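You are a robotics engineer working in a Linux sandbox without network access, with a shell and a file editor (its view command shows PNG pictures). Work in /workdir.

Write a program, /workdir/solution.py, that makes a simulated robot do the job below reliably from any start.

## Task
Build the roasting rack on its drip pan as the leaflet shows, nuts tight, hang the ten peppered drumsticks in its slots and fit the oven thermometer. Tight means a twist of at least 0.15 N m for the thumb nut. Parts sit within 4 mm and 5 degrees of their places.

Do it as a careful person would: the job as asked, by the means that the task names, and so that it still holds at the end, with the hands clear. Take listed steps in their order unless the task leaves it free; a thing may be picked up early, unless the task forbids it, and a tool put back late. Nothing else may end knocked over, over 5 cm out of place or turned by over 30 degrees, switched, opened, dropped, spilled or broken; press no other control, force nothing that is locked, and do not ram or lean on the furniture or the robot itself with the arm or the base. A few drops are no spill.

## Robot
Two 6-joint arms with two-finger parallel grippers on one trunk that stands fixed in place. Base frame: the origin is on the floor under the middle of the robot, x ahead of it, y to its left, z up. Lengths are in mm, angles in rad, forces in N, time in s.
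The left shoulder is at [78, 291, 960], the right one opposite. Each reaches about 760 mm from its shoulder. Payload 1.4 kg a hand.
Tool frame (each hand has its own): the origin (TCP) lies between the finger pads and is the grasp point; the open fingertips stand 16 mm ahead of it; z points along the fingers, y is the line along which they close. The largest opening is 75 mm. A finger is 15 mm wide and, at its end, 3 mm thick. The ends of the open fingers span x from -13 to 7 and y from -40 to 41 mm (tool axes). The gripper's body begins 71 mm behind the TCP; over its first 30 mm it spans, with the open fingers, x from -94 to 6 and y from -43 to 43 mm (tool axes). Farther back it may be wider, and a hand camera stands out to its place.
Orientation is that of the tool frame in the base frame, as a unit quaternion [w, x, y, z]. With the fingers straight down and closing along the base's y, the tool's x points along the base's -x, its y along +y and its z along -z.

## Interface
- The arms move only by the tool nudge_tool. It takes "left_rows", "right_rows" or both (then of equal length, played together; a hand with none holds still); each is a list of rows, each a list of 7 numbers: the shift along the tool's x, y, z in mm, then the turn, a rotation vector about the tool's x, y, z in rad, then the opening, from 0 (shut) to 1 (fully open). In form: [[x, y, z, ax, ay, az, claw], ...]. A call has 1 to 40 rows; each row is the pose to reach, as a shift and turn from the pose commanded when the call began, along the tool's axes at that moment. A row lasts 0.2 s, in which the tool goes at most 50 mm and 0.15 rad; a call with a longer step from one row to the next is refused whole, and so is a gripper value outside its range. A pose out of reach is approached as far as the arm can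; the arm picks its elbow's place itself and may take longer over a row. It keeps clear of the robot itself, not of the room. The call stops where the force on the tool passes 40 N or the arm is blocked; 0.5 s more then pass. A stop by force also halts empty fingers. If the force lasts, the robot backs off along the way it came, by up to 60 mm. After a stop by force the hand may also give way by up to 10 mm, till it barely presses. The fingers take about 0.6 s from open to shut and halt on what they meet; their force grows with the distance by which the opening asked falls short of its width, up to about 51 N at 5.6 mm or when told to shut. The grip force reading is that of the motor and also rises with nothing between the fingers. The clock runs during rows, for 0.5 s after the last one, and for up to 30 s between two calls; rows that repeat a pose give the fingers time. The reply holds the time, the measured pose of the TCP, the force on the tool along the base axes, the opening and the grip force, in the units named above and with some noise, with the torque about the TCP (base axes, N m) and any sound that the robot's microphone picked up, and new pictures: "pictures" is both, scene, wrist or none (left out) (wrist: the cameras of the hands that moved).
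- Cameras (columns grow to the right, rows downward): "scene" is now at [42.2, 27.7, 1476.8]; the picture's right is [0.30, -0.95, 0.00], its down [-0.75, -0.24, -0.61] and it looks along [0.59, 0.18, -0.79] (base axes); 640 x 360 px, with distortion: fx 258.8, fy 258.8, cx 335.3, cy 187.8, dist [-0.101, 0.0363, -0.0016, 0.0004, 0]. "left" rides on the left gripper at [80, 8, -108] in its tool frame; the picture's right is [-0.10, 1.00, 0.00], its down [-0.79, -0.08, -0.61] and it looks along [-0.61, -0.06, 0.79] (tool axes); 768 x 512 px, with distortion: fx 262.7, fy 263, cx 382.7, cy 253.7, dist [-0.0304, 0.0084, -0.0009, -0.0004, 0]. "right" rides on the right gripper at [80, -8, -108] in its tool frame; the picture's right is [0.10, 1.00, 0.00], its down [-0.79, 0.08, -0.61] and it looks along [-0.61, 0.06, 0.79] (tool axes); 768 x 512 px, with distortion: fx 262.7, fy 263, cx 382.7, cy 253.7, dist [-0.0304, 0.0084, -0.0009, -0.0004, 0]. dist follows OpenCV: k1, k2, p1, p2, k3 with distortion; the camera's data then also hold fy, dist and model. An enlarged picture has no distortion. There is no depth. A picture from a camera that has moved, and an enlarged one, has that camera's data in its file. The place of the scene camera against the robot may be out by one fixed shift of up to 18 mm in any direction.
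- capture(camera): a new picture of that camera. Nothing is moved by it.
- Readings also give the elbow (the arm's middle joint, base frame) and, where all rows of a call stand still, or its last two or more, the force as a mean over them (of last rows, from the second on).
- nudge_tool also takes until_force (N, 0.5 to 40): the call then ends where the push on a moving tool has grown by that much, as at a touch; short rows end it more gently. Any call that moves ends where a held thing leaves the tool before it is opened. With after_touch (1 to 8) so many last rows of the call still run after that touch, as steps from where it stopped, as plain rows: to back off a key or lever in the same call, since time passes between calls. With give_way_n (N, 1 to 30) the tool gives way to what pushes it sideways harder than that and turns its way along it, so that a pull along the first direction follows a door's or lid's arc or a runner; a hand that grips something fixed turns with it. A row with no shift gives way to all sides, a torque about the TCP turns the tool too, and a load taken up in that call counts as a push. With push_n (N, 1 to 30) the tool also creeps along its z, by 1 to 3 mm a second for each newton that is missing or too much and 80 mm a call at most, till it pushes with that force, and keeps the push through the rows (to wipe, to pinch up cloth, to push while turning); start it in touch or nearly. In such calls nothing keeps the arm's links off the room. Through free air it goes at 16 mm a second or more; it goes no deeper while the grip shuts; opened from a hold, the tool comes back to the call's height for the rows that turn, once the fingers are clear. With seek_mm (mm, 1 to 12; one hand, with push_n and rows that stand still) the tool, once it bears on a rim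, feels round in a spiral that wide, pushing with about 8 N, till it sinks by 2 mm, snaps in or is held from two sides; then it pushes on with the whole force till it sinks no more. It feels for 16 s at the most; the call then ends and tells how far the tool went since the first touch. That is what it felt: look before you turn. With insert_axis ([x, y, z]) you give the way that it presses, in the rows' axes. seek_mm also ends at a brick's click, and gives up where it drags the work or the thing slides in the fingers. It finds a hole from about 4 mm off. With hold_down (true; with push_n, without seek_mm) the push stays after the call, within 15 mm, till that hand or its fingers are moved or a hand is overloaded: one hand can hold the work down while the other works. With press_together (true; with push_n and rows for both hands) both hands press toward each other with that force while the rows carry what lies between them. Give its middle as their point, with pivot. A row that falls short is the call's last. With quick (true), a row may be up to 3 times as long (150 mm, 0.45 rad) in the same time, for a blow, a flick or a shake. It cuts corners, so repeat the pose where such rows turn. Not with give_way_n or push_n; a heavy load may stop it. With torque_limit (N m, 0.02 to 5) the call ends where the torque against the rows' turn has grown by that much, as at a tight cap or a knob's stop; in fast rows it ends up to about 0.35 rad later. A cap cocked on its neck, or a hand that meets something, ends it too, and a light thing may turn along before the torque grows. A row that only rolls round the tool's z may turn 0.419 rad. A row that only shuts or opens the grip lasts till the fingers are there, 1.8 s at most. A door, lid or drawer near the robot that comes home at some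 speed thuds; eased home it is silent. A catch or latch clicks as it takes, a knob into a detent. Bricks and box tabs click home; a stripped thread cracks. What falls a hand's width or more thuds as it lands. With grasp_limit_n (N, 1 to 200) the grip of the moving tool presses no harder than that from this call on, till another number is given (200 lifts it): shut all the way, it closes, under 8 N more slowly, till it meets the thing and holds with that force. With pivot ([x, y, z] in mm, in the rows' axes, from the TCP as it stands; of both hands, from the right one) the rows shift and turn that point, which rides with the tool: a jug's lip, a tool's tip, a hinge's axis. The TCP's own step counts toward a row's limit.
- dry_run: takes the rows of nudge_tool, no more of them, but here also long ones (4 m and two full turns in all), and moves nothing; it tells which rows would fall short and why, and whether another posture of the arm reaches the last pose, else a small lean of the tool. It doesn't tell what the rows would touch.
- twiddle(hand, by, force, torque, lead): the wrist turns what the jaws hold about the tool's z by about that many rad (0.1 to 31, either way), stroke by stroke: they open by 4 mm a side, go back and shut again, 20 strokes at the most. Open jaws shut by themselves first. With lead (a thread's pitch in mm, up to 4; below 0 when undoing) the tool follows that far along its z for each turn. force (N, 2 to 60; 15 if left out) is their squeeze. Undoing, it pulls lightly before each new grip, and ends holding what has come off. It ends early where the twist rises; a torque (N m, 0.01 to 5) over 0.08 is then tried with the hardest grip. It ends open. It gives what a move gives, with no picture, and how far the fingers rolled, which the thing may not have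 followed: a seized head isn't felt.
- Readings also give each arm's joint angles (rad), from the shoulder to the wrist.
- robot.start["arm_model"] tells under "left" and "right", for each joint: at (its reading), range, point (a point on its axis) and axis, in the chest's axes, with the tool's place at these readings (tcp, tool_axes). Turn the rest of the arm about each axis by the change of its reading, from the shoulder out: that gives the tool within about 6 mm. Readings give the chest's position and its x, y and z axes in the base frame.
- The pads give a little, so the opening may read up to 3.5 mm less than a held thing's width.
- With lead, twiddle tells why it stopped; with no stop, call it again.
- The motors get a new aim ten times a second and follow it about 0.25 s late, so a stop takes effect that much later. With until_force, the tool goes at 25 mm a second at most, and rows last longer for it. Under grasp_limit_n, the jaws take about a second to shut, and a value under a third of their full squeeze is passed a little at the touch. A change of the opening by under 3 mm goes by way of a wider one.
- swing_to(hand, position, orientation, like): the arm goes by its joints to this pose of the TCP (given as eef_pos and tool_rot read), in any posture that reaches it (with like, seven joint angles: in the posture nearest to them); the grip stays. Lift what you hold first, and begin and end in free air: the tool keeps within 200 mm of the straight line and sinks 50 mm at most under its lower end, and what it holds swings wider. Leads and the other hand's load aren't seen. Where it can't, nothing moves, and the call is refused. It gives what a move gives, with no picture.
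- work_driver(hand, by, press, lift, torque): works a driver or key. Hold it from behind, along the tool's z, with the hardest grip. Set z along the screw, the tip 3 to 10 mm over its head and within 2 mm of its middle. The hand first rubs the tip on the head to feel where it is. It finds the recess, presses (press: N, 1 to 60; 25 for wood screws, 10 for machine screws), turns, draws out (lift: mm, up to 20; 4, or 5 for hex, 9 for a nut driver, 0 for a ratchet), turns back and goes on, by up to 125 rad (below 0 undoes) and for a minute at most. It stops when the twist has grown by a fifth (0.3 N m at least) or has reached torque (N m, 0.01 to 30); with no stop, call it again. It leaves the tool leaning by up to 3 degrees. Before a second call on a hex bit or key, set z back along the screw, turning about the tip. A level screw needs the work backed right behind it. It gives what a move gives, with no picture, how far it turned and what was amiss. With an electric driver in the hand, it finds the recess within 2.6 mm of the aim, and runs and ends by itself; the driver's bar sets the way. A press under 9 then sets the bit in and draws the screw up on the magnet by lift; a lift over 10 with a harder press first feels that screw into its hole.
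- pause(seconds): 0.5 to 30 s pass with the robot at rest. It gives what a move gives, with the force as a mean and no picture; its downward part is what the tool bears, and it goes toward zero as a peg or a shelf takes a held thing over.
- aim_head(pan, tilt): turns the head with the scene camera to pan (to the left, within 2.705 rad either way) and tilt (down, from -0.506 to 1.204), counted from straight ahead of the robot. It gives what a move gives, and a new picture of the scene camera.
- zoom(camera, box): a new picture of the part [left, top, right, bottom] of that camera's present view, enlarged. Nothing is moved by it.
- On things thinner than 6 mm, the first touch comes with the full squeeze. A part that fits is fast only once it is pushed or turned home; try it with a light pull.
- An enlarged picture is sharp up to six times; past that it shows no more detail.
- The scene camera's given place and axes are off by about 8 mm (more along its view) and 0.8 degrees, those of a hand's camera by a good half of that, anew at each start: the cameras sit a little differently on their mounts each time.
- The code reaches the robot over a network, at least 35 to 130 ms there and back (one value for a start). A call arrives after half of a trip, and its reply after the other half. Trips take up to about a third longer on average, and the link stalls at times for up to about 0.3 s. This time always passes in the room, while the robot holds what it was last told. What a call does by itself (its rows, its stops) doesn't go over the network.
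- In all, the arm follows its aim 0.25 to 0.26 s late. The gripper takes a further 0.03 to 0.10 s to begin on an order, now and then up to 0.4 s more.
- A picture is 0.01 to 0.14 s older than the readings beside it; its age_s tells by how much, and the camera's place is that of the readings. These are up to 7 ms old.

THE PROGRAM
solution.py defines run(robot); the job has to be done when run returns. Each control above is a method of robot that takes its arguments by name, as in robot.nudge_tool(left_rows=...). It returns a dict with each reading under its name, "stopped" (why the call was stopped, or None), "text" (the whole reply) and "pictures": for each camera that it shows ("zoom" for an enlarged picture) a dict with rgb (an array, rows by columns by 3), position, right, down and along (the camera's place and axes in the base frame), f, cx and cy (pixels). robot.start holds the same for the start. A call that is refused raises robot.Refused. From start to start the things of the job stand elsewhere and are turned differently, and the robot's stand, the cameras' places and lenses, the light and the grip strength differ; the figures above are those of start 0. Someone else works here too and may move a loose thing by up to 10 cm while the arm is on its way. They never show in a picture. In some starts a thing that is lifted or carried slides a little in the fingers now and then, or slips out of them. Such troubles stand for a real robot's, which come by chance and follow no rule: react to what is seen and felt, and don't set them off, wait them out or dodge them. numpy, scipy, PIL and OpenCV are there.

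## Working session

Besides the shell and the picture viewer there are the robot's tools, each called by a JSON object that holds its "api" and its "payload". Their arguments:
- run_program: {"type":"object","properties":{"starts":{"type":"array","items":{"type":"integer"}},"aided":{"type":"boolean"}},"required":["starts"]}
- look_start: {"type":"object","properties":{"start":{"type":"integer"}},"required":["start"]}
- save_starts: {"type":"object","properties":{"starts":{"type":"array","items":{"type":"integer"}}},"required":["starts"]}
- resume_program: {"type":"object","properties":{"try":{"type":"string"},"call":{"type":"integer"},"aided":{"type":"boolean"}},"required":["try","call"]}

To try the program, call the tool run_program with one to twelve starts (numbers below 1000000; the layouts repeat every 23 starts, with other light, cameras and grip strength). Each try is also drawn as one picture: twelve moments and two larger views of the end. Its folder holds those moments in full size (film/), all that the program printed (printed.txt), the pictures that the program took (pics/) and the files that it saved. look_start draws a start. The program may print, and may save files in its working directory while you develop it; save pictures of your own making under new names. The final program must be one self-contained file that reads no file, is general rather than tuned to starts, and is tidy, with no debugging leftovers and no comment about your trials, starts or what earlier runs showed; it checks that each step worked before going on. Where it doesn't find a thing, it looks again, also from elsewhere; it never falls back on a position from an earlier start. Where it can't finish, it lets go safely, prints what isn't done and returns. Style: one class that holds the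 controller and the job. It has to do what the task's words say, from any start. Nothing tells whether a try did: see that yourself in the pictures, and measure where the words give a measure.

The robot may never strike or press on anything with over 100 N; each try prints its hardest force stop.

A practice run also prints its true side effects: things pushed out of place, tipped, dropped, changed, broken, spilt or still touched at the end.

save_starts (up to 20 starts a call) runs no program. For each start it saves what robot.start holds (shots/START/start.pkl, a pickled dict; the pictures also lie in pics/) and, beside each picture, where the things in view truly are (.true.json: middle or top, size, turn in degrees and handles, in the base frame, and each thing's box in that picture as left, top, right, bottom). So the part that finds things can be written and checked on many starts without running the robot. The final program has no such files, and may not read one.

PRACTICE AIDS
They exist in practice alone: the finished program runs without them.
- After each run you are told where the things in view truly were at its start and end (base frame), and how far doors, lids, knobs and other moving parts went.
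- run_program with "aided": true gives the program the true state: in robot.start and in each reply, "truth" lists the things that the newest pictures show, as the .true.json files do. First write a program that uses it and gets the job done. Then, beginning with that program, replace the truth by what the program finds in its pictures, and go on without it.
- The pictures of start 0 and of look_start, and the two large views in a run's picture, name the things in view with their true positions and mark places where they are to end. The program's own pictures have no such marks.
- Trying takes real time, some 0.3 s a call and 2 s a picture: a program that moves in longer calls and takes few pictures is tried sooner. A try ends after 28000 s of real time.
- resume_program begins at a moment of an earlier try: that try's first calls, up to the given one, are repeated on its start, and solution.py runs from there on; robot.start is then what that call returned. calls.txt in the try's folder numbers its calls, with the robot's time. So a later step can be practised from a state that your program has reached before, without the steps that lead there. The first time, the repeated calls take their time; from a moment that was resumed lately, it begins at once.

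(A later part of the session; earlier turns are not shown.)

```bash
cd /workdir; cat src/g_handle.py
```

```text
    # Handling

    def backed_off(self, tools, distance):
        """Tool poses drawn back, half along the fingers and half upward."""
        return shifted(tools, distance * unit(UP - tools[..., :3, 2]))

    def awkwardness(self, tools):
        """The camera has to look down on the work, and level jaws are best."""
        return 30 * np.maximum(tools[..., 2, :3] @ CAMERA_AXIS + 0.4, 0) ** 2 + 2 * np.abs(tools[..., 2, 1])

    def hold_costs(self, kind, poses, skip=(), rise=32):
        """For each pose of a part, and each hold of either hand: the cost of that hold, and the tool's pose."""
        holds = kind.holds
        alike = poses[:, None] @ frame(axes=spin(2, np.arange(kind.alike) * 2 * np.pi / kind.alike))
        tools = alike[:, None] @ holds.tools[:, None]
        widths = np.broadcast_to(holds.widths[:, None], tools.shape[:3])
        likely = (tools[..., 2, 2] < -0.1) & (np.abs(tools[..., 2, 1]) < 0.55) & np.isfinite(holds.costs)[:, None]
        boxes, results = self.boxes(skip=skip), []
        for hand in HANDS:
            costs = np.full(tools.shape[:3], np.inf)
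            for k, width in zip(*grid(np.arange(len(poses)), np.unique(holds.widths))):
                chosen = likely[k] & (widths[k] == width)
                if chosen.any():
                    some = tools[k, chosen]
                    ways = np.stack([some, shifted(some, rise * UP), self.backed_off(some, 50)], 1)
                    costs[k, chosen] = self.strain(hand, ways, boxes, width + JAW_ROOM) + self.awkwardness(some)
            best = costs.argmin(2)
            results.append((costs.min(2) + holds.costs / 2, np.take_along_axis(tools, best[..., None, None, None], 2)[:, :, 0]))
        return [np.concatenate(each, 1) for each in zip(*results)]

    def slot_costs(self, goal, skip):
        """The same for a drumstick in its slot. It swings in the fingers, so every hold leads to the hand's best pose."""
        heading, lean = grid(np.arange(0, 360, 7.5) * DEG, np.arange(0, 80, 10) * DEG)
        tools = knuckle_holds(knuckle_of(goal), heading, lean)
        outside = shifted(tools, (0, 60 * np.sign(goal[1, 3]), 9))
        ways = np.stack([shifted(tools, 7 * UP), outside, self.backed_off(tools, 50)], 1)
        costs = np.array([self.strain(hand, ways, self.boxes(skip=skip), 28 + JAW_ROOM) for hand in HANDS])
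        costs += self.awkwardness(tools) + 3 * np.abs(np.cos(heading))
        count = len(DRUMSTICK.holds.costs)
        return np.repeat(costs.min(1), count)[None], np.repeat(tools[costs.argmin(1)], count, 0)[None]

    def stops(self, kind, goal):
        """Poses in which a part can be set down, away from a goal."""
        if kind is LEG:
            sockets = self.pan @ frame(np.c_[CORNERS, np.full(4, PAN_FLOOR)])
            return np.array([socket for socket in sockets if np.linalg.norm(socket - goal) > 10
                             and not self.occupant(LEG, socket) and not self.occupant(LEG, socket, fitted=False)])
        if kind not in (NUT, THERMOMETER):
            return ()
        x, y = grid(np.arange(-120, 121, 30), np.r_[-520, np.arange(-390, 391, 30)])
        spots = np.c_[x, y, np.where(np.abs(y) < MAT_HALF[1], MAT_TOP, TABLE_TOP)]
        spots = spots[distances(spots + 12 * UP, self.boxes(skip=("ground", "robot"))) > (40 if kind is NUT else 70)]
        spots = spots[np.linalg.norm(spots - goal[:3, 3], axis=1) > 170]
        chosen = []
        for hand, out in zip(*grid(HANDS, (260, 360, 460))) if len(spots) else ():
            reach = np.linalg.norm(spots[:, :2] - self.shoulder(hand)[:2, 3], axis=1)
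            chosen.append(np.argmin(np.abs(reach - out) + 0.15 * np.abs(spots[:, 1]) + 500 * (spots[:, 1] * MIRROR[hand] > 0)))
        poses = [posed(kind, spot + height * UP, spin(2, heading * DEG) @ spin(1, tilt * DEG))
                 for spot in spots[sorted(set(chosen))] for tilt, height, headings in kind.rests[:3]
                 for heading in range(0, 360, 30 if tilt % 180 else 360)]
        return np.array(poses + [self.pan @ frame((x, 0, PLATE_TOP)) for x in (-100, -55, 55) if kind is NUT])

    def next_move(self, kind, goal):
        """The first move that takes a part to a goal.

        Where no one hold serves well all the way, the part is set down at stops and taken anew."""
        astray = self.occupant(kind, goal, fitted=False)
        parts, skip = ([astray], (astray,)) if astray else (self.known(kind), ())
        if not parts:
            raise Trouble("no %s is in sight" % kind.name)
        taking, tools = map(np.concatenate, zip(*(self.hold_costs(kind, part.pose[None], (part,)) for part in parts)))
        if kind is DRUMSTICK:
            (onward,), (ends,) = self.slot_costs(goal, skip)
            taking += [[5.0 * (part.pose[1, 3] * goal[1, 3] < 0)] for part in parts]
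        else:
            (onward,), (ends,) = self.hold_costs(kind, goal[None], skip, kind.depth + kind.hover)
        places, final = np.repeat(goal[None], len(onward), 0), np.ones(len(onward), bool)
        stops = self.stops(kind, goal)
        if len(stops) and taking.min() + onward.min() + 2 * REGRASP_COST < (taking + onward).min():
            costs, halts = self.hold_costs(kind, stops, rise=45 if kind is LEG else 32)
            # A part that is set down a step or two off its resting tilt settles by itself.
            runs, offsets = np.arange(len(onward)).reshape(-1, 36), np.array([0] if kind is LEG else [0, 1, -1, 2, -2])
            steps, askew = np.array([np.roll(runs, offset, 1).ravel() for offset in offsets]), 3 * offsets[:, None] ** 2
            for _ in range(3):
                setting = costs[:, steps] + askew + (costs + onward).min(1)[:, None, None] + REGRASP_COST
                stop, step = np.divmod(setting.reshape(-1, len(onward)).argmin(0), len(offsets))
                better = np.flatnonzero(setting.min((0, 1)) < onward)
                onward[better], places[better], final[better] = setting.min((0, 1))[better], stops[stop[better]], False
                ends[better] = halts[stop[better], steps[step[better], better]]
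        which, best = divmod(np.argmin(taking + onward), len(onward))
        if taking[which, best] + onward[best] == np.inf:
            return self.clearing_move(parts)
        return planned(parts[which], best, tools[which, best], ends[best], places[best], final[best])

    def clearing_move(self, blocked):
        """A move that takes a small loose part out of the way of one of these parts."""
        for part in blocked:
            for other in self.known(THERMOMETER) + self.known(NUT):
                stops = self.stops(other.kind, part.pose)
                if other is not part and len(stops) and np.linalg.norm(middle_of(other.kind, other.pose) - part.pose[:3, 3]) < 140:
                    (taking,), (tools,) = self.hold_costs(other.kind, other.pose[None], (other,))
                    costs, halts = self.hold_costs(other.kind, stops)
                    stop, best = divmod(np.argmin(costs + taking), len(taking))
                    if costs[stop, best] + taking[best] < np.inf:
                        return planned(other, best, tools[best], halts[stop, best], stops[stop], False)
        raise Trouble("no %s is within reach" % blocked[0].kind.name)

    def lift_way(self, hand, kind, pose):
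        """Tool poses that lift a part off its pose. A drumstick is drawn up over its thick end till it hangs."""
        tool = self.tool(hand)
        if kind is not DRUMSTICK or pose[2, 2] > 0.7:
            way = shifted(tool, np.linspace(0, kind.lift, kind.lift // 8 + 2)[:, None] * UP)
            return way[np.cumprod(self.margin(hand, self.solve(hand, way)) > 0.02).astype(bool)]
        knuckle = knuckle_of(pose)
        inward, outward = unit((self.shoulder(hand)[:3, 3] - knuckle) * [1, 1, 0]), unit(pose[:3, 2] * [-1, -1, 0])
        pull, aside, lean = grid((0, 30, 60, 90), np.arange(-30, 31, 15) * DEG, np.arange(-10, 50, 10) * DEG)
        ends = knuckle_holds(knuckle + 75 * outward + 162 * UP + pull[:, None] * inward, heading_of(tool) + aside, lean)
        changes = np.array([difference(end, tool) for end in ends])
        ways = np.array([[nudged(tool, change * share ** np.array([1.6, 1.6, 1, 1, 1, 1])) for share in np.linspace(0, 1, 17)]
                         for change in changes])
        costs = self.strain(hand, ways[:, 2::2], self.boxes(), 28, least=0.5)
        costs += pull / 40 + 2 * np.abs(aside) + np.linalg.norm(changes[:, 3:], axis=1)
        if costs.min() == np.inf:
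            raise Trouble("there is no room to lift a drumstick")
        return ways[costs.argmin()]

    def pick_up(self, move):
        """Takes a part as planned; False if it turns out to lie elsewhere."""
        hand, part, kind = move.hand, move.part, move.part.kind
        arm, before = self.arms[hand], part.pose
        self.park(but=hand)
        arm.opening = move.width + JAW_ROOM
        self.travel(hand, self.backed_off(move.tool, 50))
        if not self.close_look(hand, part):
            return False
        grip = frame(move.height * UP)
        shift, (old, new) = (part.pose @ grip - before @ grip)[:3, 3], (before[:3, 2], part.pose[:3, 2])
        if np.linalg.norm(shift) > 10 or old @ new < np.cos(9 * DEG):
            return False
        yaw = np.cross(old, new)[2] if abs(old[2]) < 0.9 else difference(part.pose, before)[5] * (kind.alike < 8)
        tool = nudged(move.tool, np.r_[shift * [1, 1, 0.5], 0, 0, yaw])
        self.slide(hand, self.backed_off(tool, 12), step=16)
        self.slide(hand, tool, step=5)
        self.settle(hand, tool, 1.4)
        width = self.set_jaws(hand, 0, kind.squeeze)
        if not -4.5 < width - move.width < 3 or width < 0.4:
            raise Trouble("the fingers shut to %.1f mm on a %s" % (width, kind.name))
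        # The pads centre the part and square it up.
        hold = inverse(self.tool(hand)) @ part.pose @ grip
        hold[1, 3] = 0
        squared = hold[1, :3] * (np.abs(hold[1, :3]) > 0.7 if kind is LEG or abs(hold[1, 2]) > 0.7 else [1, 1, 0])
        arm.hold = nudged(hold, np.r_[0, 0, 0, np.cross(hold[:3, :3] @ squared, [0, 1, 0])]) @ inverse(grip)
        arm.source, part.pose = part.pose, None
        try:
            arm.lifted = self.lift_way(hand, kind, arm.source)
        except Trouble:
            part.pose = arm.source
            raise
        arm.part, arm.grip_width = part, width
        self.follow(hand, self.solve(hand, arm.lifted))
        self.check_grip(hand)
        return True

    def check_grip(self, hand):
        arm = self.arms[hand]
        if arm.width < 0.6 * arm.grip_width:
            name = arm.part.kind.name
            self.forget([arm.part])
            arm.part = None
            raise Trouble("a %s slipped out of the fingers" % name)

    def carrying(self, hand, place, tool):
        """The tool pose, near this one, that puts the held part at a place."""
        arm = self.arms[hand]
        if arm.part.kind is DRUMSTICK:
            return shifted(tool, knuckle_of(place) - knuckle_of(tool @ arm.hold))
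        sector = 2 * np.pi / arm.part.kind.alike
        about = (inverse(place) @ tool @ arm.hold)[:2, :2]
        about = np.arctan2(about[1, 0] - about[0, 1], about[0, 0] + about[1, 1])
        about = about if sector < 0.5 else np.round(about / sector) * sector
        return place @ frame(axes=spin(2, about)) @ inverse(arm.hold)

    def let_go(self, hand, pose, fitted=False):
        """Opens the fingers, with the arm's push taken off first, and draws the hand back. Returns the part."""
        arm = self.arms[hand]
        self.slide(hand, self.tool(hand), learn=False)
        part, arm.part = arm.part, None
        part.pose, part.fitted = pose, fitted
        self.draw_back(hand)
        return part

    def draw_back(self, hand):
        arm = self.arms[hand]
        if arm.opening == 0:
            self.set_jaws(hand, arm.width + JAW_ROOM, 200)
        way = self.solve(hand, self.backed_off(self.tool(hand), np.array([0, 4, 14, 26, 38, 50])[:, None]))
        self.follow(hand, way[np.cumprod(np.isfinite(way).all(1)).astype(bool)])

    def set_down(self, hand, tool, place):
        self.travel(hand, shifted(tool, 25 * UP))
        self.check_grip(hand)
        self.look(hand)
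        self.lower(hand, tool, 3)
        self.let_go(hand, place)

    def lower(self, hand, tool, beyond):
        """Goes down to a tool pose and presses on by some way; returns how far above the pose the part stays."""
        self.slide(hand, shifted(tool, -beyond * UP), step=4, learn=False)
        return ((self.tool(hand) - tool) @ self.arms[hand].hold[:, 3])[2]

    def stir(self, hand, tool, radius, twist=0.0, turns=3):
        """Feels round a tool pose in a widening spiral, and comes back to it."""
        share = np.linspace(0.03, 1, 10 * turns)
        angle = 2 * np.pi * turns * share + self.random.uniform(0, 2 * np.pi)
        size = np.sqrt(share)[:, None]
        changes = size * np.c_[radius * np.cos(angle), radius * np.sin(angle), np.zeros((len(share), 3)), twist * np.sin(1.6 * angle)]
        poses = [nudged(tool, change) for change in changes] + [nudged(tool, -0.4 * changes[-1]), tool]
        self.follow(hand, self.solve(hand, np.array(poses)), learn=False)

    def mate(self, hand, place, tool):
        """Lowers the held part to its place, which it has to slip into or over."""
        arm, kind = self.arms[hand], self.arms[hand].part.kind

        def hovering():
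            tools = shifted(self.carrying(hand, place, tool), np.linspace(kind.depth + 6, kind.depth + kind.hover, 6)[:, None] * UP)
            return tools[np.count_nonzero(self.margin(hand, self.solve(hand, tools[1:])) > 0.03)]

        self.travel(hand, hovering())
        for attempt in range(5):
            self.check_hold(hand)
            tool = self.carrying(hand, place, tool)
            above = shifted(tool, (kind.depth + 4) * UP)
            self.slide(hand, above, step=5)
            if self.settle(hand, above, 0.9, [arm.hold[:3, 3]], height=0.3) < 4 and self.feel_in(hand, tool, kind.depth, 2.5 + attempt):
                return
            self.slide(hand, hovering(), step=6, learn=False)
        raise Trouble("a %s does not go into its place" % kind.name)

    def feel_in(self, hand, tool, depth, radius):
        """From just above: feels for the opening within a radius, then pushes the part home. True if it gets there."""
        height = self.lower(hand, shifted(tool, depth * UP), 6) + depth
        if height > depth - 3:
            self.stir(hand, shifted(tool, (depth - 7) * UP), radius)
            height = ((self.tool(hand) - tool) @ self.arms[hand].hold[:, 3])[2]
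        if height > depth - 3:
            return False
        tool = shifted(tool, np.clip(difference(self.tool(hand), tool)[:3], -3, 3) * [1, 1, 0])
        height = self.lower(hand, tool, 6)
        if height > 2.5:
            self.stir(hand, shifted(tool, -9 * UP), 2.5, turns=2)
            height = self.lower(hand, tool, 9)
        return height < 2.5

    def bring(self, kind, goal):
        """Picks up a part with a hold that serves at the goal; returns the hand and the tool's pose there."""
        for _ in range(10):
            move = self.next_move(kind, goal)
            if not self.pick_up(move):
                continue
            if move.final:
                return move.hand, move.end
            if move.part.kind is LEG:
                self.mate(move.hand, move.place, move.end)
                self.let_go(move.hand, move.place)
            else:
                self.set_down(move.hand, move.end, move.place)
        raise Trouble("a %s cannot be got into a hold that serves" % kind.name)

    def put_back(self, hand):
        """Returns the held part to where it was taken from."""
        arm = self.arms[hand]
        self.check_grip(hand)
        if arm.part.kind is LEG and arm.source[2, 2] > 0.9:
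            self.mate(hand, arm.source, arm.lifted[0])
        else:
            self.glide(hand, arm.lifted[-1])
            self.follow(hand, self.solve(hand, arm.lifted[::-1]), learn=False)
        self.let_go(hand, arm.source)

    def recover(self):
        """Gets both hands empty and clear of the work."""
        for hand, arm in self.arms.items():
            for _ in range(2):
                with suppress(*self.troubles):
                    if arm.part is not None:
                        self.put_back(hand)
            if arm.part is not None:
                self.forget([arm.part])
                arm.part = None
            with suppress(*self.troubles):
                if arm.opening == 0 or self.clearance(hand, self.joints(hand), self.boxes(), arm.width) < 10:
                    self.draw_back(hand)
        with suppress(*self.troubles):
            self.park()

    # Screwing

    def stroke_plan(self, nut):
        """The hand, its lean and the two headings of the longest clockwise stroke round a nut on its stud."""
        seated, plans = shifted(nut.pose, (PLATE_TOP - nut.pose[2, 3]) * UP), []
        for hand, lean in zip(*grid(HANDS, np.arange(0, 70, 10) * DEG)):
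            way = seated[:3, 3] - self.shoulder(hand)[:3, 3]
            headings = np.arctan2(way[1], way[0]) + np.arange(93, -94, -3) * DEG
            ways = shifted(nut_holds(seated, headings, lean)[:, None], np.array([[4], [12]]) * UP)
            free = np.isfinite(self.strain(hand, ways, self.boxes(skip=(nut,)), NUT_OPENING, least=3))
            free &= self.margin(hand, self.solve(hand, ways)).min(1) > 0.15
            plans += [Record(hand=str(hand), lean=lean, first=headings[start], last=headings[end - 1])
                      for start, end in np.flatnonzero(np.diff(np.r_[0, free, 0])).reshape(-1, 2) if end > start + 4]
        if not plans:
            raise Trouble("no hand can turn a nut")
        return max(plans, key=lambda plan: plan.first - plan.last - 0.8 * plan.lean)

    def go_round(self, plan, nut, heading, step, **options):
        """Swings the tool round a nut to a heading; returns the reply and how far the tool is off the nut's axis."""
        hand, middle = plan.hand, (plan.first + plan.last) / 2
        now = middle + (heading_of(self.tool(hand)) - middle + np.pi) % (2 * np.pi) - np.pi
        count = int(abs(heading - now) / step) + 1
        shares = np.r_[0.4, np.arange(1, count) + 0.2, count, count + 0.4] / (count + 0.4)
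        reply = self.follow(hand, self.solve(hand, nut_holds(nut.pose, now + (heading - now) * shares, plan.lean)), **options)
        tool = self.tool(hand)
        return reply, np.linalg.norm((tool - nut_holds(nut.pose, heading_of(tool), plan.lean))[:2] @ [-2, 0, 9, 1])

    def turn_nut(self, plan, nut, angle, force, torque, step):
        """Turns a nut down by an angle, stroke by stroke, in steps of this size. True once it resists with the torque."""
        hand, resists = plan.hand, False
        while angle > 0.05 and not resists:
            self.go_round(plan, nut, plan.first, 0.3, opening=NUT_OPENING, quick=True)
            self.settle(hand, nut_holds(nut.pose, plan.first, plan.lean), 1.7, tries=3)
            if not 18 < self.set_jaws(hand, 0, force) < 27:
                raise Trouble("the fingers miss a nut")
            span = min(angle, plan.first - plan.last)
            count = int(span / (12 * step)) + 1
            for heading in plan.first - span * np.arange(1, count + 1) / count:
                nut.pose = shifted(nut.pose, -min(span / count / (2 * np.pi), nut.pose[2, 3] - PLATE_TOP) * UP)
                reply, aside = self.go_round(plan, nut, heading, step, learn=False, torque_limit=torque, quick=step > 0.14)
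                if reply["stopped"] or aside > 5:
                    resists = bool(reply["stopped"])
                    self.set_jaws(hand, NUT_OPENING)
                    break
            angle -= span
        if self.arms[hand].opening == 0:
            self.set_jaws(hand, NUT_OPENING)
        return resists

    def tighten(self, nut, goal):
        """Runs a nut down its stud, watching its height, until it is seated and resists a twist well over the one asked for."""
        plan = self.stroke_plan(nut)
        hand, resists = plan.hand, False
        for attempt in range(16):
            if np.linalg.norm(self.tool(hand)[:3, 3] - nut.pose[:3, 3]) > 40 or not attempt:
                self.park(but=hand)
                self.arms[hand].opening = NUT_OPENING
                self.travel(hand, self.backed_off(nut_holds(nut.pose, plan.first, plan.lean), 25))
                self.look(hand)
                self.slide(hand, nut_holds(nut.pose, plan.first, plan.lean), step=6)
            height = nut.pose[2, 3] - PLATE_TOP
            if resists and height < 0.9 and self.turn_nut(plan, nut, 0.45, *FINAL_TURN):
                nut.tight = True
                self.draw_back(hand)
                return
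            if height > 1.4:
                resists = self.turn_nut(plan, nut, 2 * np.pi * min(height - 1, 2), *RUNNING_TURN)
            else:
                resists = self.turn_nut(plan, nut, 2 * np.pi, *SEATING_TURN)
            height = np.clip(self.confirm(nut, goal, hand).pose[2, 3] - PLATE_TOP, 0, THREAD_LENGTH + 1)
            nut.pose = shifted(goal, height * UP)
        raise Trouble("a nut does not come tight")
```

```bash
cd /workdir; cat src/h_job.py src/z_run.py; cat dev/dbg.py dev/mk.py dev/x6.py dev/ed.py dev/load.py
```

```text
    # The job

    def get_ready(self):
        """Finds the kit and measures the errors of both arms."""
        self.parts, self.obstacles, self.site = [], {}, np.eye(4)
        for hand in HANDS:
            pose = self.tool(hand)
            pose[2, 3] = max(pose[2, 3], 1005)
            self.slide(hand, pose, step=30)
        self.park()
        self.find_site()
        self.obstacles = {
            "ground": [block((-240, -620, 600), (600, 620, TABLE_TOP - BRUSH)),
                       block((*np.negative(MAT_HALF), 700), (*MAT_HALF, MAT_TOP - BRUSH))],
            "leaflet": [block((212, -230, 700), (400, 230, 1010))],
            "robot": robot_boxes(inverse(self.site) @ frame(np.mean(list(SHOULDER.values()), 0)))}
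        self.move_pan(np.eye(4))
        self.overview((PLATE, DRUMSTICK, LEG, POST, THERMOMETER))
        self.obstacles["holders"] = [box(leg.pose @ frame((0, 0, 9)), (12, 12, 9)) for leg in self.known(LEG) if leg.pose[2, 2] > 0.9]
        self.obstacles["unexplored"] = [block((-210, -600, 700), (600, 600, 920))]
        for hand in HANDS:
            self.calibrate(hand)
            self.park()
        del self.obstacles["unexplored"]
        self.obstacles["robot"] = robot_boxes(frame(np.mean([self.shoulder(hand)[:3, 3] for hand in HANDS], 0), self.site[:3, :3].T))

    def push_in(self, kind, goal):
        """Fits a leg, a nut or the thermometer, which go into their places from above."""
        hand, tool = self.bring(kind, goal)
        self.mate(hand, goal, tool)
        self.confirm(self.let_go(hand, goal, fitted=True), goal, hand)

    def fit_plate(self, goal):
        """Puts the plate over the four studs, with the head's camera watching it."""
        on_studs, view = shifted(goal, STUD_LENGTH * UP), self.rack_view()
        hand, tool = self.bring(PLATE, goal)
        arm = self.arms[hand]
        self.travel(hand, shifted(self.carrying(hand, on_studs, tool), 16 * UP))
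        fit = self.sight_plate(view, self.held(hand), 2.5)
        for attempt in range(10):
            self.check_grip(hand)
            if fit.share > 0.5:
                arm.hold = inverse(self.tool(hand)) @ fit.pose
            tool = self.carrying(hand, on_studs, tool)
            self.slide(hand, shifted(self.tool(hand), max(0, on_studs[2, 3] + 7 - self.held(hand)[2, 3]) * UP), step=4, learn=False)
            self.settle(hand, shifted(tool, 5 * UP), 0.8, placed(arm.hold, np.c_[CORNERS, np.zeros(4)]), height=0.2)
            height = self.lower(hand, tool, 5)
            if height > -3.5 and attempt:
                self.stir(hand, shifted(tool, -4 * UP), 2.5, 0.008)
                height = self.lower(hand, tool, 6)
            if height < -3.5 and self.lower(hand, shifted(tool, -STUD_LENGTH * UP), 10) < 8:
                plate = self.let_go(hand, goal, fitted=True)
                self.confirm(plate, goal, "scene", self.rack_view())
                self.forget(self.known(THERMOMETER))
                return
            pose = self.held(hand)
            pose[2, 3] = on_studs[2, 3]
            fit = self.sight_plate(view, pose, 0.4)
        raise Trouble("the plate does not go over the studs")

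    def hang_drumstick(self, goal):
        """Slides a drumstick's shank into its slot from the side, and sets its knuckle down on the plate."""
        hand, tool = self.bring(DRUMSTICK, goal)
        arm, outward = self.arms[hand], np.sign(goal[1, 3]) * goal[:3, 1]
        if np.linalg.norm(self.held(hand)[:3, 3] - goal[:3, 3]) < 35:
            tool = self.tool(hand)
        else:
            self.glide(hand, shifted(self.carrying(hand, goal, tool), 62 * outward + 10 * UP))
            self.check_hold(hand)
            mouth = shifted(self.carrying(hand, goal, tool), 38 * outward + 9 * UP)
            self.slide(hand, mouth, step=8)
            self.settle(hand, mouth, 2.2, height=0.6)
        tool = self.carrying(hand, goal, tool)
        self.slide(hand, shifted(tool, 6 * UP), step=6)
        self.settle(hand, shifted(tool, 5 * UP), 1.0, [knuckle_of(arm.hold)], height=0.3)
        self.lower(hand, tool, 0.5)
        self.check_grip(hand)
        pose = frame(goal[:3, 3], spin(2, heading_of(tool)))
        self.confirm(self.let_go(hand, pose, fitted=True), goal, hand)

    def done(self, kind, place):
        part = self.occupant(kind, self.pan @ frame(place))
        return part is not None and (kind is not NUT or part.tight)

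    def fit(self, kind, place):
        """Does one step of the leaflet."""
        if not self.occupant(kind, self.pan @ frame(place)):
            self.find((NUT, THERMOMETER) if kind is NUT else (kind,))
            goal = self.pan @ frame(place)
            if kind is PLATE:
                self.fit_plate(goal)
            elif kind is DRUMSTICK:
                self.hang_drumstick(goal)
            else:
                self.push_in(kind, shifted(goal, THREAD_LENGTH * UP) if kind is NUT else goal)
        if kind is NUT:
            goal = self.pan @ frame(place)
            self.tighten(self.occupant(NUT, goal), goal)
            self.rack_view()

    def inspect(self):
        """Looks over the finished rack; a part that is not in its place goes off the record of what is done."""
        for kind, place in STEPS[len(CORNERS):]:
            goal = self.pan @ frame(place)
            if self.occupant(kind, goal):
                self.confirm(self.occupant(kind, goal), goal, "scene", self.rack_view())
        self.park()

    def insist(self, step, *arguments):
        """Does a step, and after a trouble clears the hands and does it again."""
        for attempts_left in reversed(range(ATTEMPTS)):
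            try:
                return step(*arguments)
            except self.troubles:
                self.recover()
                if not attempts_left:
                    raise

    def complete(self):
        for kind, place in STEPS:
            if not self.done(kind, place):
                self.insist(self.fit, kind, place)

    def work(self):
        try:
            self.insist(self.get_ready)
            self.complete()
            for _ in range(ATTEMPTS):
                with suppress(*self.troubles):
                    self.inspect()
                    print("The rack is built, with its nuts tight, the drumsticks hung and the thermometer fitted.")
                    return
                self.complete()
            raise Trouble("the rack does not pass its last inspection")
        except self.troubles as trouble:
            left = [kind.name for kind, place in STEPS if not self.done(kind, place)]
            print("Stopped, since %s. Not done: %s." % (trouble, ", ".join("%d %s" % (left.count(name), name) for name in dict.fromkeys(left))))


def run(robot):
    RackBuilder(robot).work()

import pickle, base64, zlib, time, traceback, os
np.set_printoptions(precision=1,suppress=True,linewidth=170)
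LAY={0: [440, 495, 635, -286], 1: [440, 395, 609, -346], 2: [440, 495, 635, -196], 3: [440, 395, 619, -311], 4: [440, 445, 530, -255], 5: [490, 495, 289, -444], 6: [390, 395, 541, -346], 7: [390, 495, 269, -222], 8: [490, 395, 669, -457], 9: [490, 395, 657, -372], 10: [490, 345, 781, -470], 11: [490, 345, 324, -424], 12: [490, 295, 326, -383], 13: [490, 395, 496, -505], 14: [440, 345, 269, -382], 15: [490, 295, 571, -380], 16: [490, 345, 766, -437], 17: [490, 395, 683, -329], 18: [390, 445, 606, -130], 19: [490, 345, 670, -356]}
class TimeUp(BaseException): pass
class Debug(RackBuilder):
    cap=1e9; keeping=True
    def layout(s):
        k=np.array([v for nm in('plate','therm') for v in ([t['centre'] for t in s.truth if nm in t['name']]+[[np.nan]*3])[0][:2]])
        n=min(LAY,key=lambda n:np.nansum(np.abs(k-LAY[n]))); return n if np.nansum(np.abs(k-LAY[n]))<6 else -1
    def __init__(s,robot):
        s.n=0; s.t=0; s.tag=''; s.pending=[]; s.logf=open('log.txt','w'); os.makedirs('v',exist_ok=True); s.truth={}; s.true_pan=None
        if robot.start['t']<1:
            RackBuilder.__init__(s,robot)
            for t in s.truth:
                if 'plate' in t['name']: s.true_pan=np.array([t['centre'][0],t['centre'][1]-365,0])
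        s.robot=robot; s.troubles=(Trouble,robot.Refused)
        for st in RESUME:
            st=pickle.loads(zlib.decompress(base64.b64decode(st)))
            if all(np.linalg.norm(st['arms'][h].read[:3,3]-robot.start[h+'_eef_pos'])<1.5 for h in HANDS) and abs(st['t']-robot.start['t'])<60:
                s.__dict__.update(st); s.note(robot.start); s.say('resumed at',s.n)
                for p in s.parts: p.kind=globals()[p.kind.upper()]
                break
        else:
            assert not RESUME or robot.start['t']<1,'no state'
    def say(s,*a):
        print('[%d %.0fs]'%(s.n,s.t),*a,file=s.logf,flush=True)
    def note(s,r):
        s.t=r.get('t',s.t)
        if r.get('truth'): s.truth=r['truth']
        return RackBuilder.note(s,r)
    def call(s,control,**k):
        s.flush()
        if s.t>s.cap: raise TimeUp
        try: r=RackBuilder.call(s,control,**k)
        except s.robot.Refused as e: s.say('  REFUSED',control,str(e)[:200]); raise
        s.n+=1
        extra=[l[:230] for l in r['text'].split('\n') if l and not l.startswith(('t:','left_','right_','chest','head','left joints allow','right joints allow','picture','Picture'))]
        if control not in('capture','zoom','aim_head') and (r.get('stopped') or extra): s.say('  !',control,extra or r.get('stopped'))
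        return r
    def keep(s,v,cam):
        if s.keeping: s.pending.append((v,cam,s.n,s.tag))
        return v
    def flush(s):
        for v,cam,n,tag in s.pending:
            d=dict(png=cv2.imencode('.jpg',v.image[...,::-1],[1,95])[1],focal=v.focal,centre=v.centre,pose=v.pose,cam=cam,tag=tag,t=s.t,gains=s.gains[cam],mask=None if v.mask is None else cv2.imencode('.png',v.mask)[1])
            if cam in HANDS: a=s.arms[cam]; d.update(tool=s.tool(cam),width=a.width,hold=None if a.part is None else (a.part.kind.name,inverse(s.tool(cam))@s.held(cam)))
            d['parts']=[(p.kind.name,p.pose) for p in s.parts if p.pose is not None]; d['extra']=getattr(v,'extra',[])
            pickle.dump(d,open('v/%04d.pkl'%n,'wb'))
        s.pending=[]
    def mark(s,kind,pose):
        if s.pending: s.pending[-1][0].extra=getattr(s.pending[-1][0],'extra',[])+[(kind.name,pose)]
    def picture(s,c): return s.keep(RackBuilder.picture(s,c),c)
    def enlarged(s,c,*a,**k): return s.keep(RackBuilder.enlarged(s,c,*a,**k),c)
    def panorama(s,*a,**k): return s.keep(RackBuilder.panorama(s,*a,**k),'scene')
    def desc(s,k,p): return '%s t%.0f y%.0f'%(middle_of(k,p).round(1),np.arccos(np.clip(p[2,2],-1,1))/DEG,np.arctan2(p[1,2],p[0,2])/DEG)
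    def hl(s,T): return 'h%d l%d r%d'%(heading_of(T)/DEG,np.arctan2(-T[2,0],-T[2,2])/DEG,np.arcsin(T[2,1])/DEG)
    def overview(s,kinds):
        RackBuilder.overview(s,kinds)
        for k in kinds: s.say('stock',k.name,' '.join(s.desc(k,p.pose) for p in s.known(k)))
    def take_stock(s,view,kind,spots):
        m=s.missing(kind); RackBuilder.take_stock(s,view,kind,spots)
        if m!=s.missing(kind) and view.image.shape[1]==768: s.say('  hand found',kind.name,s.desc(kind,s.parts[-1].pose))
    def balance(s,c,v): RackBuilder.balance(s,c,v); s.say('gains',c,(s.gains[c]*100).round())
    def move_pan(s,m): RackBuilder.move_pan(s,m); s.say('PAN',s.pan[:2,3],'%.2f'%(turn_of(s.pan[:3,:3])[2]/DEG))
    def aim_hand(s,p,*a):
        h=RackBuilder.aim_hand(s,p,*a); s.say('  aim_hand',np.round(p),h); return h
    def fit(s,kind,place):
        s.tag=kind.name; s.say('STEP',kind.name,place); RackBuilder.fit(s,kind,place)
    def pick_up(s,move):
        part=move.part
        s.say('PICK',move.hand,part.kind.name,s.desc(part.kind,part.pose),'at',move.height,'d%.0f'%np.linalg.norm(placed(part.pose,[move.height*UP])[0]-move.tool[:3,3]),s.hl(move.tool),'->',move.place[:3,3].round(),'t%d'%(np.arccos(np.clip(move.place[2,2],-1,1))/DEG),s.hl(move.end))
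        r=RackBuilder.pick_up(s,move); s.rep(move.hand,'  picked %s'%r); return r
    def close_look(s,hand,part):
        r=RackBuilder.close_look(s,hand,part); s.say('  close',r,s.desc(part.kind,part.pose)); return r
    def check_hold(s,hand,*a,**k):
        h=inverse(s.tool(hand))@s.held(hand); f=RackBuilder.check_hold(s,hand,*a,**k); d=difference(f.pose,h); kind=s.arms[hand].part.kind
        s.mark(kind,s.tool(hand)@f.pose); s.say('  hold',f.hits,'%.2f'%f.share,d[:3],d[3:]/DEG,'w',s.arms[hand].width,'tilt %.1f'%(np.arccos(np.clip((s.tool(hand)@f.pose)[2,2],-1,1))/DEG)); return f
    def lower(s,hand,*a,**k):
        r=RackBuilder.lower(s,hand,*a,**k); s.say('  lower %.1f'%r,s.held(hand)[:3,3],'F',s.arms[hand].force); return r
    def stir(s,hand,*a,**k):
        RackBuilder.stir(s,hand,*a,**k); s.say('  stir',s.held(hand)[:3,3] if s.arms[hand].part else '','F',s.arms[hand].force)
    def true(s,name,near=None):
        out=[((np.array(t['centre'])-s.true_pan).tolist(),t['yaw'],t['tilt']) for t in s.truth if name in t['name']] if s.true_pan is not None else []
        return out if near is None else sorted(out,key=lambda o:np.linalg.norm(o[0]-near))[:1]
    def sight_plate(s,view,pose,doubt):
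        f=RackBuilder.sight_plate(s,view,pose,doubt); d=difference(f.pose,pose); s.mark(PLATE,f.pose)
        s.say('  plate',f.hits,'%.2f'%f.share,f.pose[:3,3],(turn_of(f.pose[:3,:3])/DEG*10).round()/10,'moved',d[:3],d[3:]/DEG); return f
    def sight_fitted(s,part,camera,view):
        f=RackBuilder.sight_fitted(s,part,camera,view); s.mark(part.kind,f.pose); d=difference(f.pose,part.pose)
        s.say('  fitted',part.kind.name,camera,f.hits,'%.2f'%f.share,f.pose[:3,3],'off',d[:3],d[3:]/DEG,'TRUE',s.true(part.kind.name,part.pose[:3,3])); return f
    def learn_errors(s,hand,slopes,fit):
        T=s.tool(hand); RackBuilder.learn_errors(s,hand,slopes,fit); d=difference(s.tool(hand),T)
        s.say('  look',hand,fit.hits,'%.2f'%fit.share,d[:3],d[3:]/DEG)
    def look(s,hand,*a,**k):
        v=RackBuilder.look(s,hand,*a,**k)
        if not v.matched: s.say('  look',hand,'UNMATCHED')
        return v
    def settle(s,hand,*a,**k):
        n=s.n; m=RackBuilder.settle(s,hand,*a,**k)
        if s.n-n>1 or m>1.7: s.say('  settle',hand,s.n-n,'%.2f'%m)
        return m
    def recover(s):
        tb=traceback.format_exc().split('\n'); s.say('RECOVER',tb[-2],[l.split(', in ')[-1] for l in tb if ', in ' in l]); RackBuilder.recover(s)
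    def stroke_plan(s,nut):
        p=RackBuilder.stroke_plan(s,nut); s.say('  strokes',p.hand,'lean %d from %d span %d'%(p.lean/DEG,p.first/DEG,(p.first-p.last)/DEG)); return p
    def turn_nut(s,plan,nut,*a):
        s.say('  turn','h %.2f'%(nut.pose[2,3]-PLATE_TOP),np.round(a,3).tolist()); r=RackBuilder.turn_nut(s,plan,nut,*a); s.say('  turned',r); return r
    def go_round(s,plan,nut,heading,step,**k):
        r,aside=RackBuilder.go_round(s,plan,nut,heading,step,**k); a=s.arms[plan.hand]
        if a.opening==0: s.say('    round %.0f/%.0f aside %.1f'%(heading_of(s.tool(plan.hand))/DEG,heading/DEG,aside),'T',(a.torque*100).round(),'F',a.force.round(),'w',a.width,'STOP' if r['stopped'] else '')
        return r,aside
    def rep(s,hand,tag,goal=None):
        a=s.arms[hand]; T=s.tool(hand); d=None if goal is None else difference(T,goal)
        s.say(tag,hand,T[:3,3],*(() if goal is None else ('off',d[:3],d[3:]/DEG)),'F',a.force,'w',a.width)
    def checkpoint(s,name):
        s.call('pause',seconds=0.5)
        st={k:v for k,v in s.__dict__.items() if k not in('robot','logf','pending','truth','troubles','cap')}
        for p in s.parts: p.kind=p.kind.name
        blob=pickle.dumps(st)
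        for p in s.parts: p.kind=globals()[p.kind.upper()]
        open('cp_%s.txt'%name,'w').write(base64.b64encode(zlib.compress(blob)).decode()); s.say('CHECKPOINT',name,s.n)
    def steps(s,steps):
        for kind,place in steps:
            if not s.done(kind,place): s.insist(s.fit,kind,place)
def run(robot):
    t0=time.time(); s=Debug(robot)
    try: experiment(s)
    except TimeUp: s.say('TIME UP')
    except Exception:
        s.say(traceback.format_exc()); print(traceback.format_exc()[-300:])
    s.flush(); s.say('END real %.0f cpu %.0f'%(time.time()-t0,time.process_time()))
import sys,glob
src=''.join(open(f).read() for f in sorted(glob.glob('/workdir/src/[a-y]_*.py')))
if len(sys.argv)==1: out=src+open('/workdir/src/z_run.py').read()
else:
    st=[open(f).read() for p in sys.argv[2:] for f in glob.glob('/workdir/runs/'+p)]
    out=src+'RESUME=%r\n'%st+open('/workdir/dev/dbg.py').read()+open('/workdir/dev/'+sys.argv[1]).read()
compile(out,'solution.py','exec'); open('/workdir/solution.py','w').write(out)
import time; print(time.strftime('%H:%M'),len(out.split('\n')),'lines')
def probe(s,nut,force,sign,count):
    plan=RackBuilder.stroke_plan(s,nut); h=plan.hand; hd=(plan.first+plan.last)/2+0.15*sign; s.say('PROBE',force,sign)
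    s.arms[h].opening=NUT_OPENING; s.travel(h,s.backed_off(nut_holds(nut.pose,hd,plan.lean),25)); s.look(h)
    s.slide(h,nut_holds(nut.pose,hd+0.1*sign,plan.lean),step=6); s.go_round(plan,nut,hd,0.05); s.settle(h,nut_holds(nut.pose,hd,plan.lean),1.2)
    s.say('   before',(s.arms[h].torque*100).round()); s.set_jaws(h,0,force)
    for k in range(1,count+1):
        s.follow(h,s.solve(h,nut_holds(nut.pose,np.array([hd-sign*0.03*k]),plan.lean)),learn=False); a=s.arms[h]; T=s.tool(h)
        aside=(T-nut_holds(nut.pose,heading_of(T),plan.lean))[:2]@[-2,0,9,1]
        s.say('    p %.1f/%.1f'%(heading_of(T)/DEG,(hd-sign*0.03*k)/DEG),aside,'T',(a.torque*100).round(),'F',a.force.round(),'lead',(s.lead(h)*1000).round())
        if np.linalg.norm(aside)>4: break
    s.set_jaws(h,NUT_OPENING); s.draw_back(h)
def experiment(s):
    global RUNNING_TURN,SEATING_TURN,FINAL_TURN
    n=s.layout(); s.say('layout',n); s.cap=1000
    s.insist(s.get_ready); s.steps(STEPS[:5]); s.checkpoint('plate')
    if n in (1,5,6,7,12,16):
        if n in (5,7): RUNNING_TURN,SEATING_TURN,FINAL_TURN=(10,0.15,0.2),(14,0.12,0.07),(25,0.2,0.035)
        if n in (6,): RUNNING_TURN,SEATING_TURN,FINAL_TURN=(15,0.2,0.2),(20,0.2,0.07),(40,0.3,0.035)
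        order=(5,8,6,7) if n in (1,5,12) else (8,5,7,6)
        for k in order:
            s.steps([STEPS[k]]); nut=s.occupant(NUT,s.pan@frame(STEPS[k][1])); s.checkpoint('nut%d'%k)
            if k==order[0]:
                probe(s,nut,30,1,9); probe(s,nut,30,-1,12)
    else:
        s.steps(STEPS[9:]); s.checkpoint('hung'); s.inspect(); s.say(s.true('drum'),s.true('therm'))
def sub(f,a,b,cnt=1):
    f='/workdir/src/'+f if '/' not in f else f
    s=open(f).read(); assert a in s,(f,a); open(f,'w').write(s.replace(a,b) if cnt==0 else s.replace(a,b,cnt))
def swap(f,start,end,new):
    f='/workdir/src/'+f if '/' not in f else f
    s=open(f).read(); i=s.index(start); j=s.index(end,i+1) if end else len(s); open(f,'w').write(s[:i]+new+s[j:])
import glob,pickle,sys,json,time
sys.path.insert(0,'/workdir/dev')
from mont import mont
_src=''.join(open(f).read() for f in sorted(glob.glob('/workdir/src/[a-y]_*.py')))
exec(compile(_src,'src','exec'))
np.set_printoptions(precision=2,suppress=True,linewidth=170)
def truth0(s):
    return json.load(open(f'/workdir/shots/{s}/pics/000_scene.true.json'))['things']
def dots(view,X,k=1,col=(0,255,0),im=None,r=6):
    im=cv2.resize(view.image,None,fx=k,fy=k,interpolation=cv2.INTER_CUBIC) if im is None else im
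    for u in (project(view,np.asarray(X)[:,:3])+0.5)*k-0.5:
        if np.abs(u).max()<5000: cv2.circle(im,(int(round(u[0]*8)),int(round(u[1]*8))),r,col,-1,cv2.LINE_AA,3)
    return im
class Fake:
    def __init__(s,start): s.start=start; s.next=None
    def __getattr__(s,n):
        if n.startswith('__'): raise AttributeError(n)
        return lambda **k:s.next
def V(run,n):
    d=pickle.load(open(glob.glob(f'/workdir/runs/{run}/v/{n:04d}.pkl')[0],'rb')); im=np.ascontiguousarray(cv2.imdecode(d['png'],1)[...,::-1])
    v=make_view(dict(rgb=im,f=d['focal'],cx=d['centre'][0],cy=d['centre'][1]),d['pose'],d.get('gains',1.0))
    v.__dict__.update({k:d[k] for k in d if k in('cam','tag','tool','width','t','hold','parts','extra','gains')}); v.n=n
    if d['mask'] is not None: v.mask=cv2.imdecode(d['mask'],0)
    return v
def VS(run,tag=None):
    out=[]
    for f in sorted(glob.glob(f'/workdir/runs/{run}/v/*.pkl')):
        d=pickle.load(open(f,'rb'))
        if tag is None or tag in d['tag']: out.append((int(f[-8:-4]),d['cam'],d['tag'],round(d['focal'])))
    return out
def CP(run,name):
    import base64,zlib
    b=RackBuilder.__new__(RackBuilder); b.__dict__.update(pickle.loads(zlib.decompress(base64.b64decode(open(glob.glob(f'/workdir/runs/{run}/cp_{name}.txt')[0]).read()))))
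    for p in getattr(b,'parts',[]): p.kind=globals()[p.kind.upper()]
    return b
def label(v,im=None):
    im=(v.image if im is None else im).copy(); cv2.putText(im,'%d %s'%(v.n,v.tag),(30,22),0,0.7,(0,255,0),2); return im
def outline_on(v,kind,pose,im,col=(0,255,0),k=1):
    return dots(v,edges_at(pose,kind.outline(placed(inverse(pose),[v.pose[:3,3]])[0],2.5)),k,col,im,r=6)
def drawn(v):
    im=v.image.copy()
    for name,p in v.parts: outline_on(v,globals()[name.upper()],p,im)
    if getattr(v,'hold',None): outline_on(v,globals()[v.hold[0].upper()],v.tool@v.hold[1],im,(0,255,255))
    for name,p in getattr(v,'extra',[]): outline_on(v,globals()[name.upper()],p,im,(255,0,255))
    return label(v,im)
```

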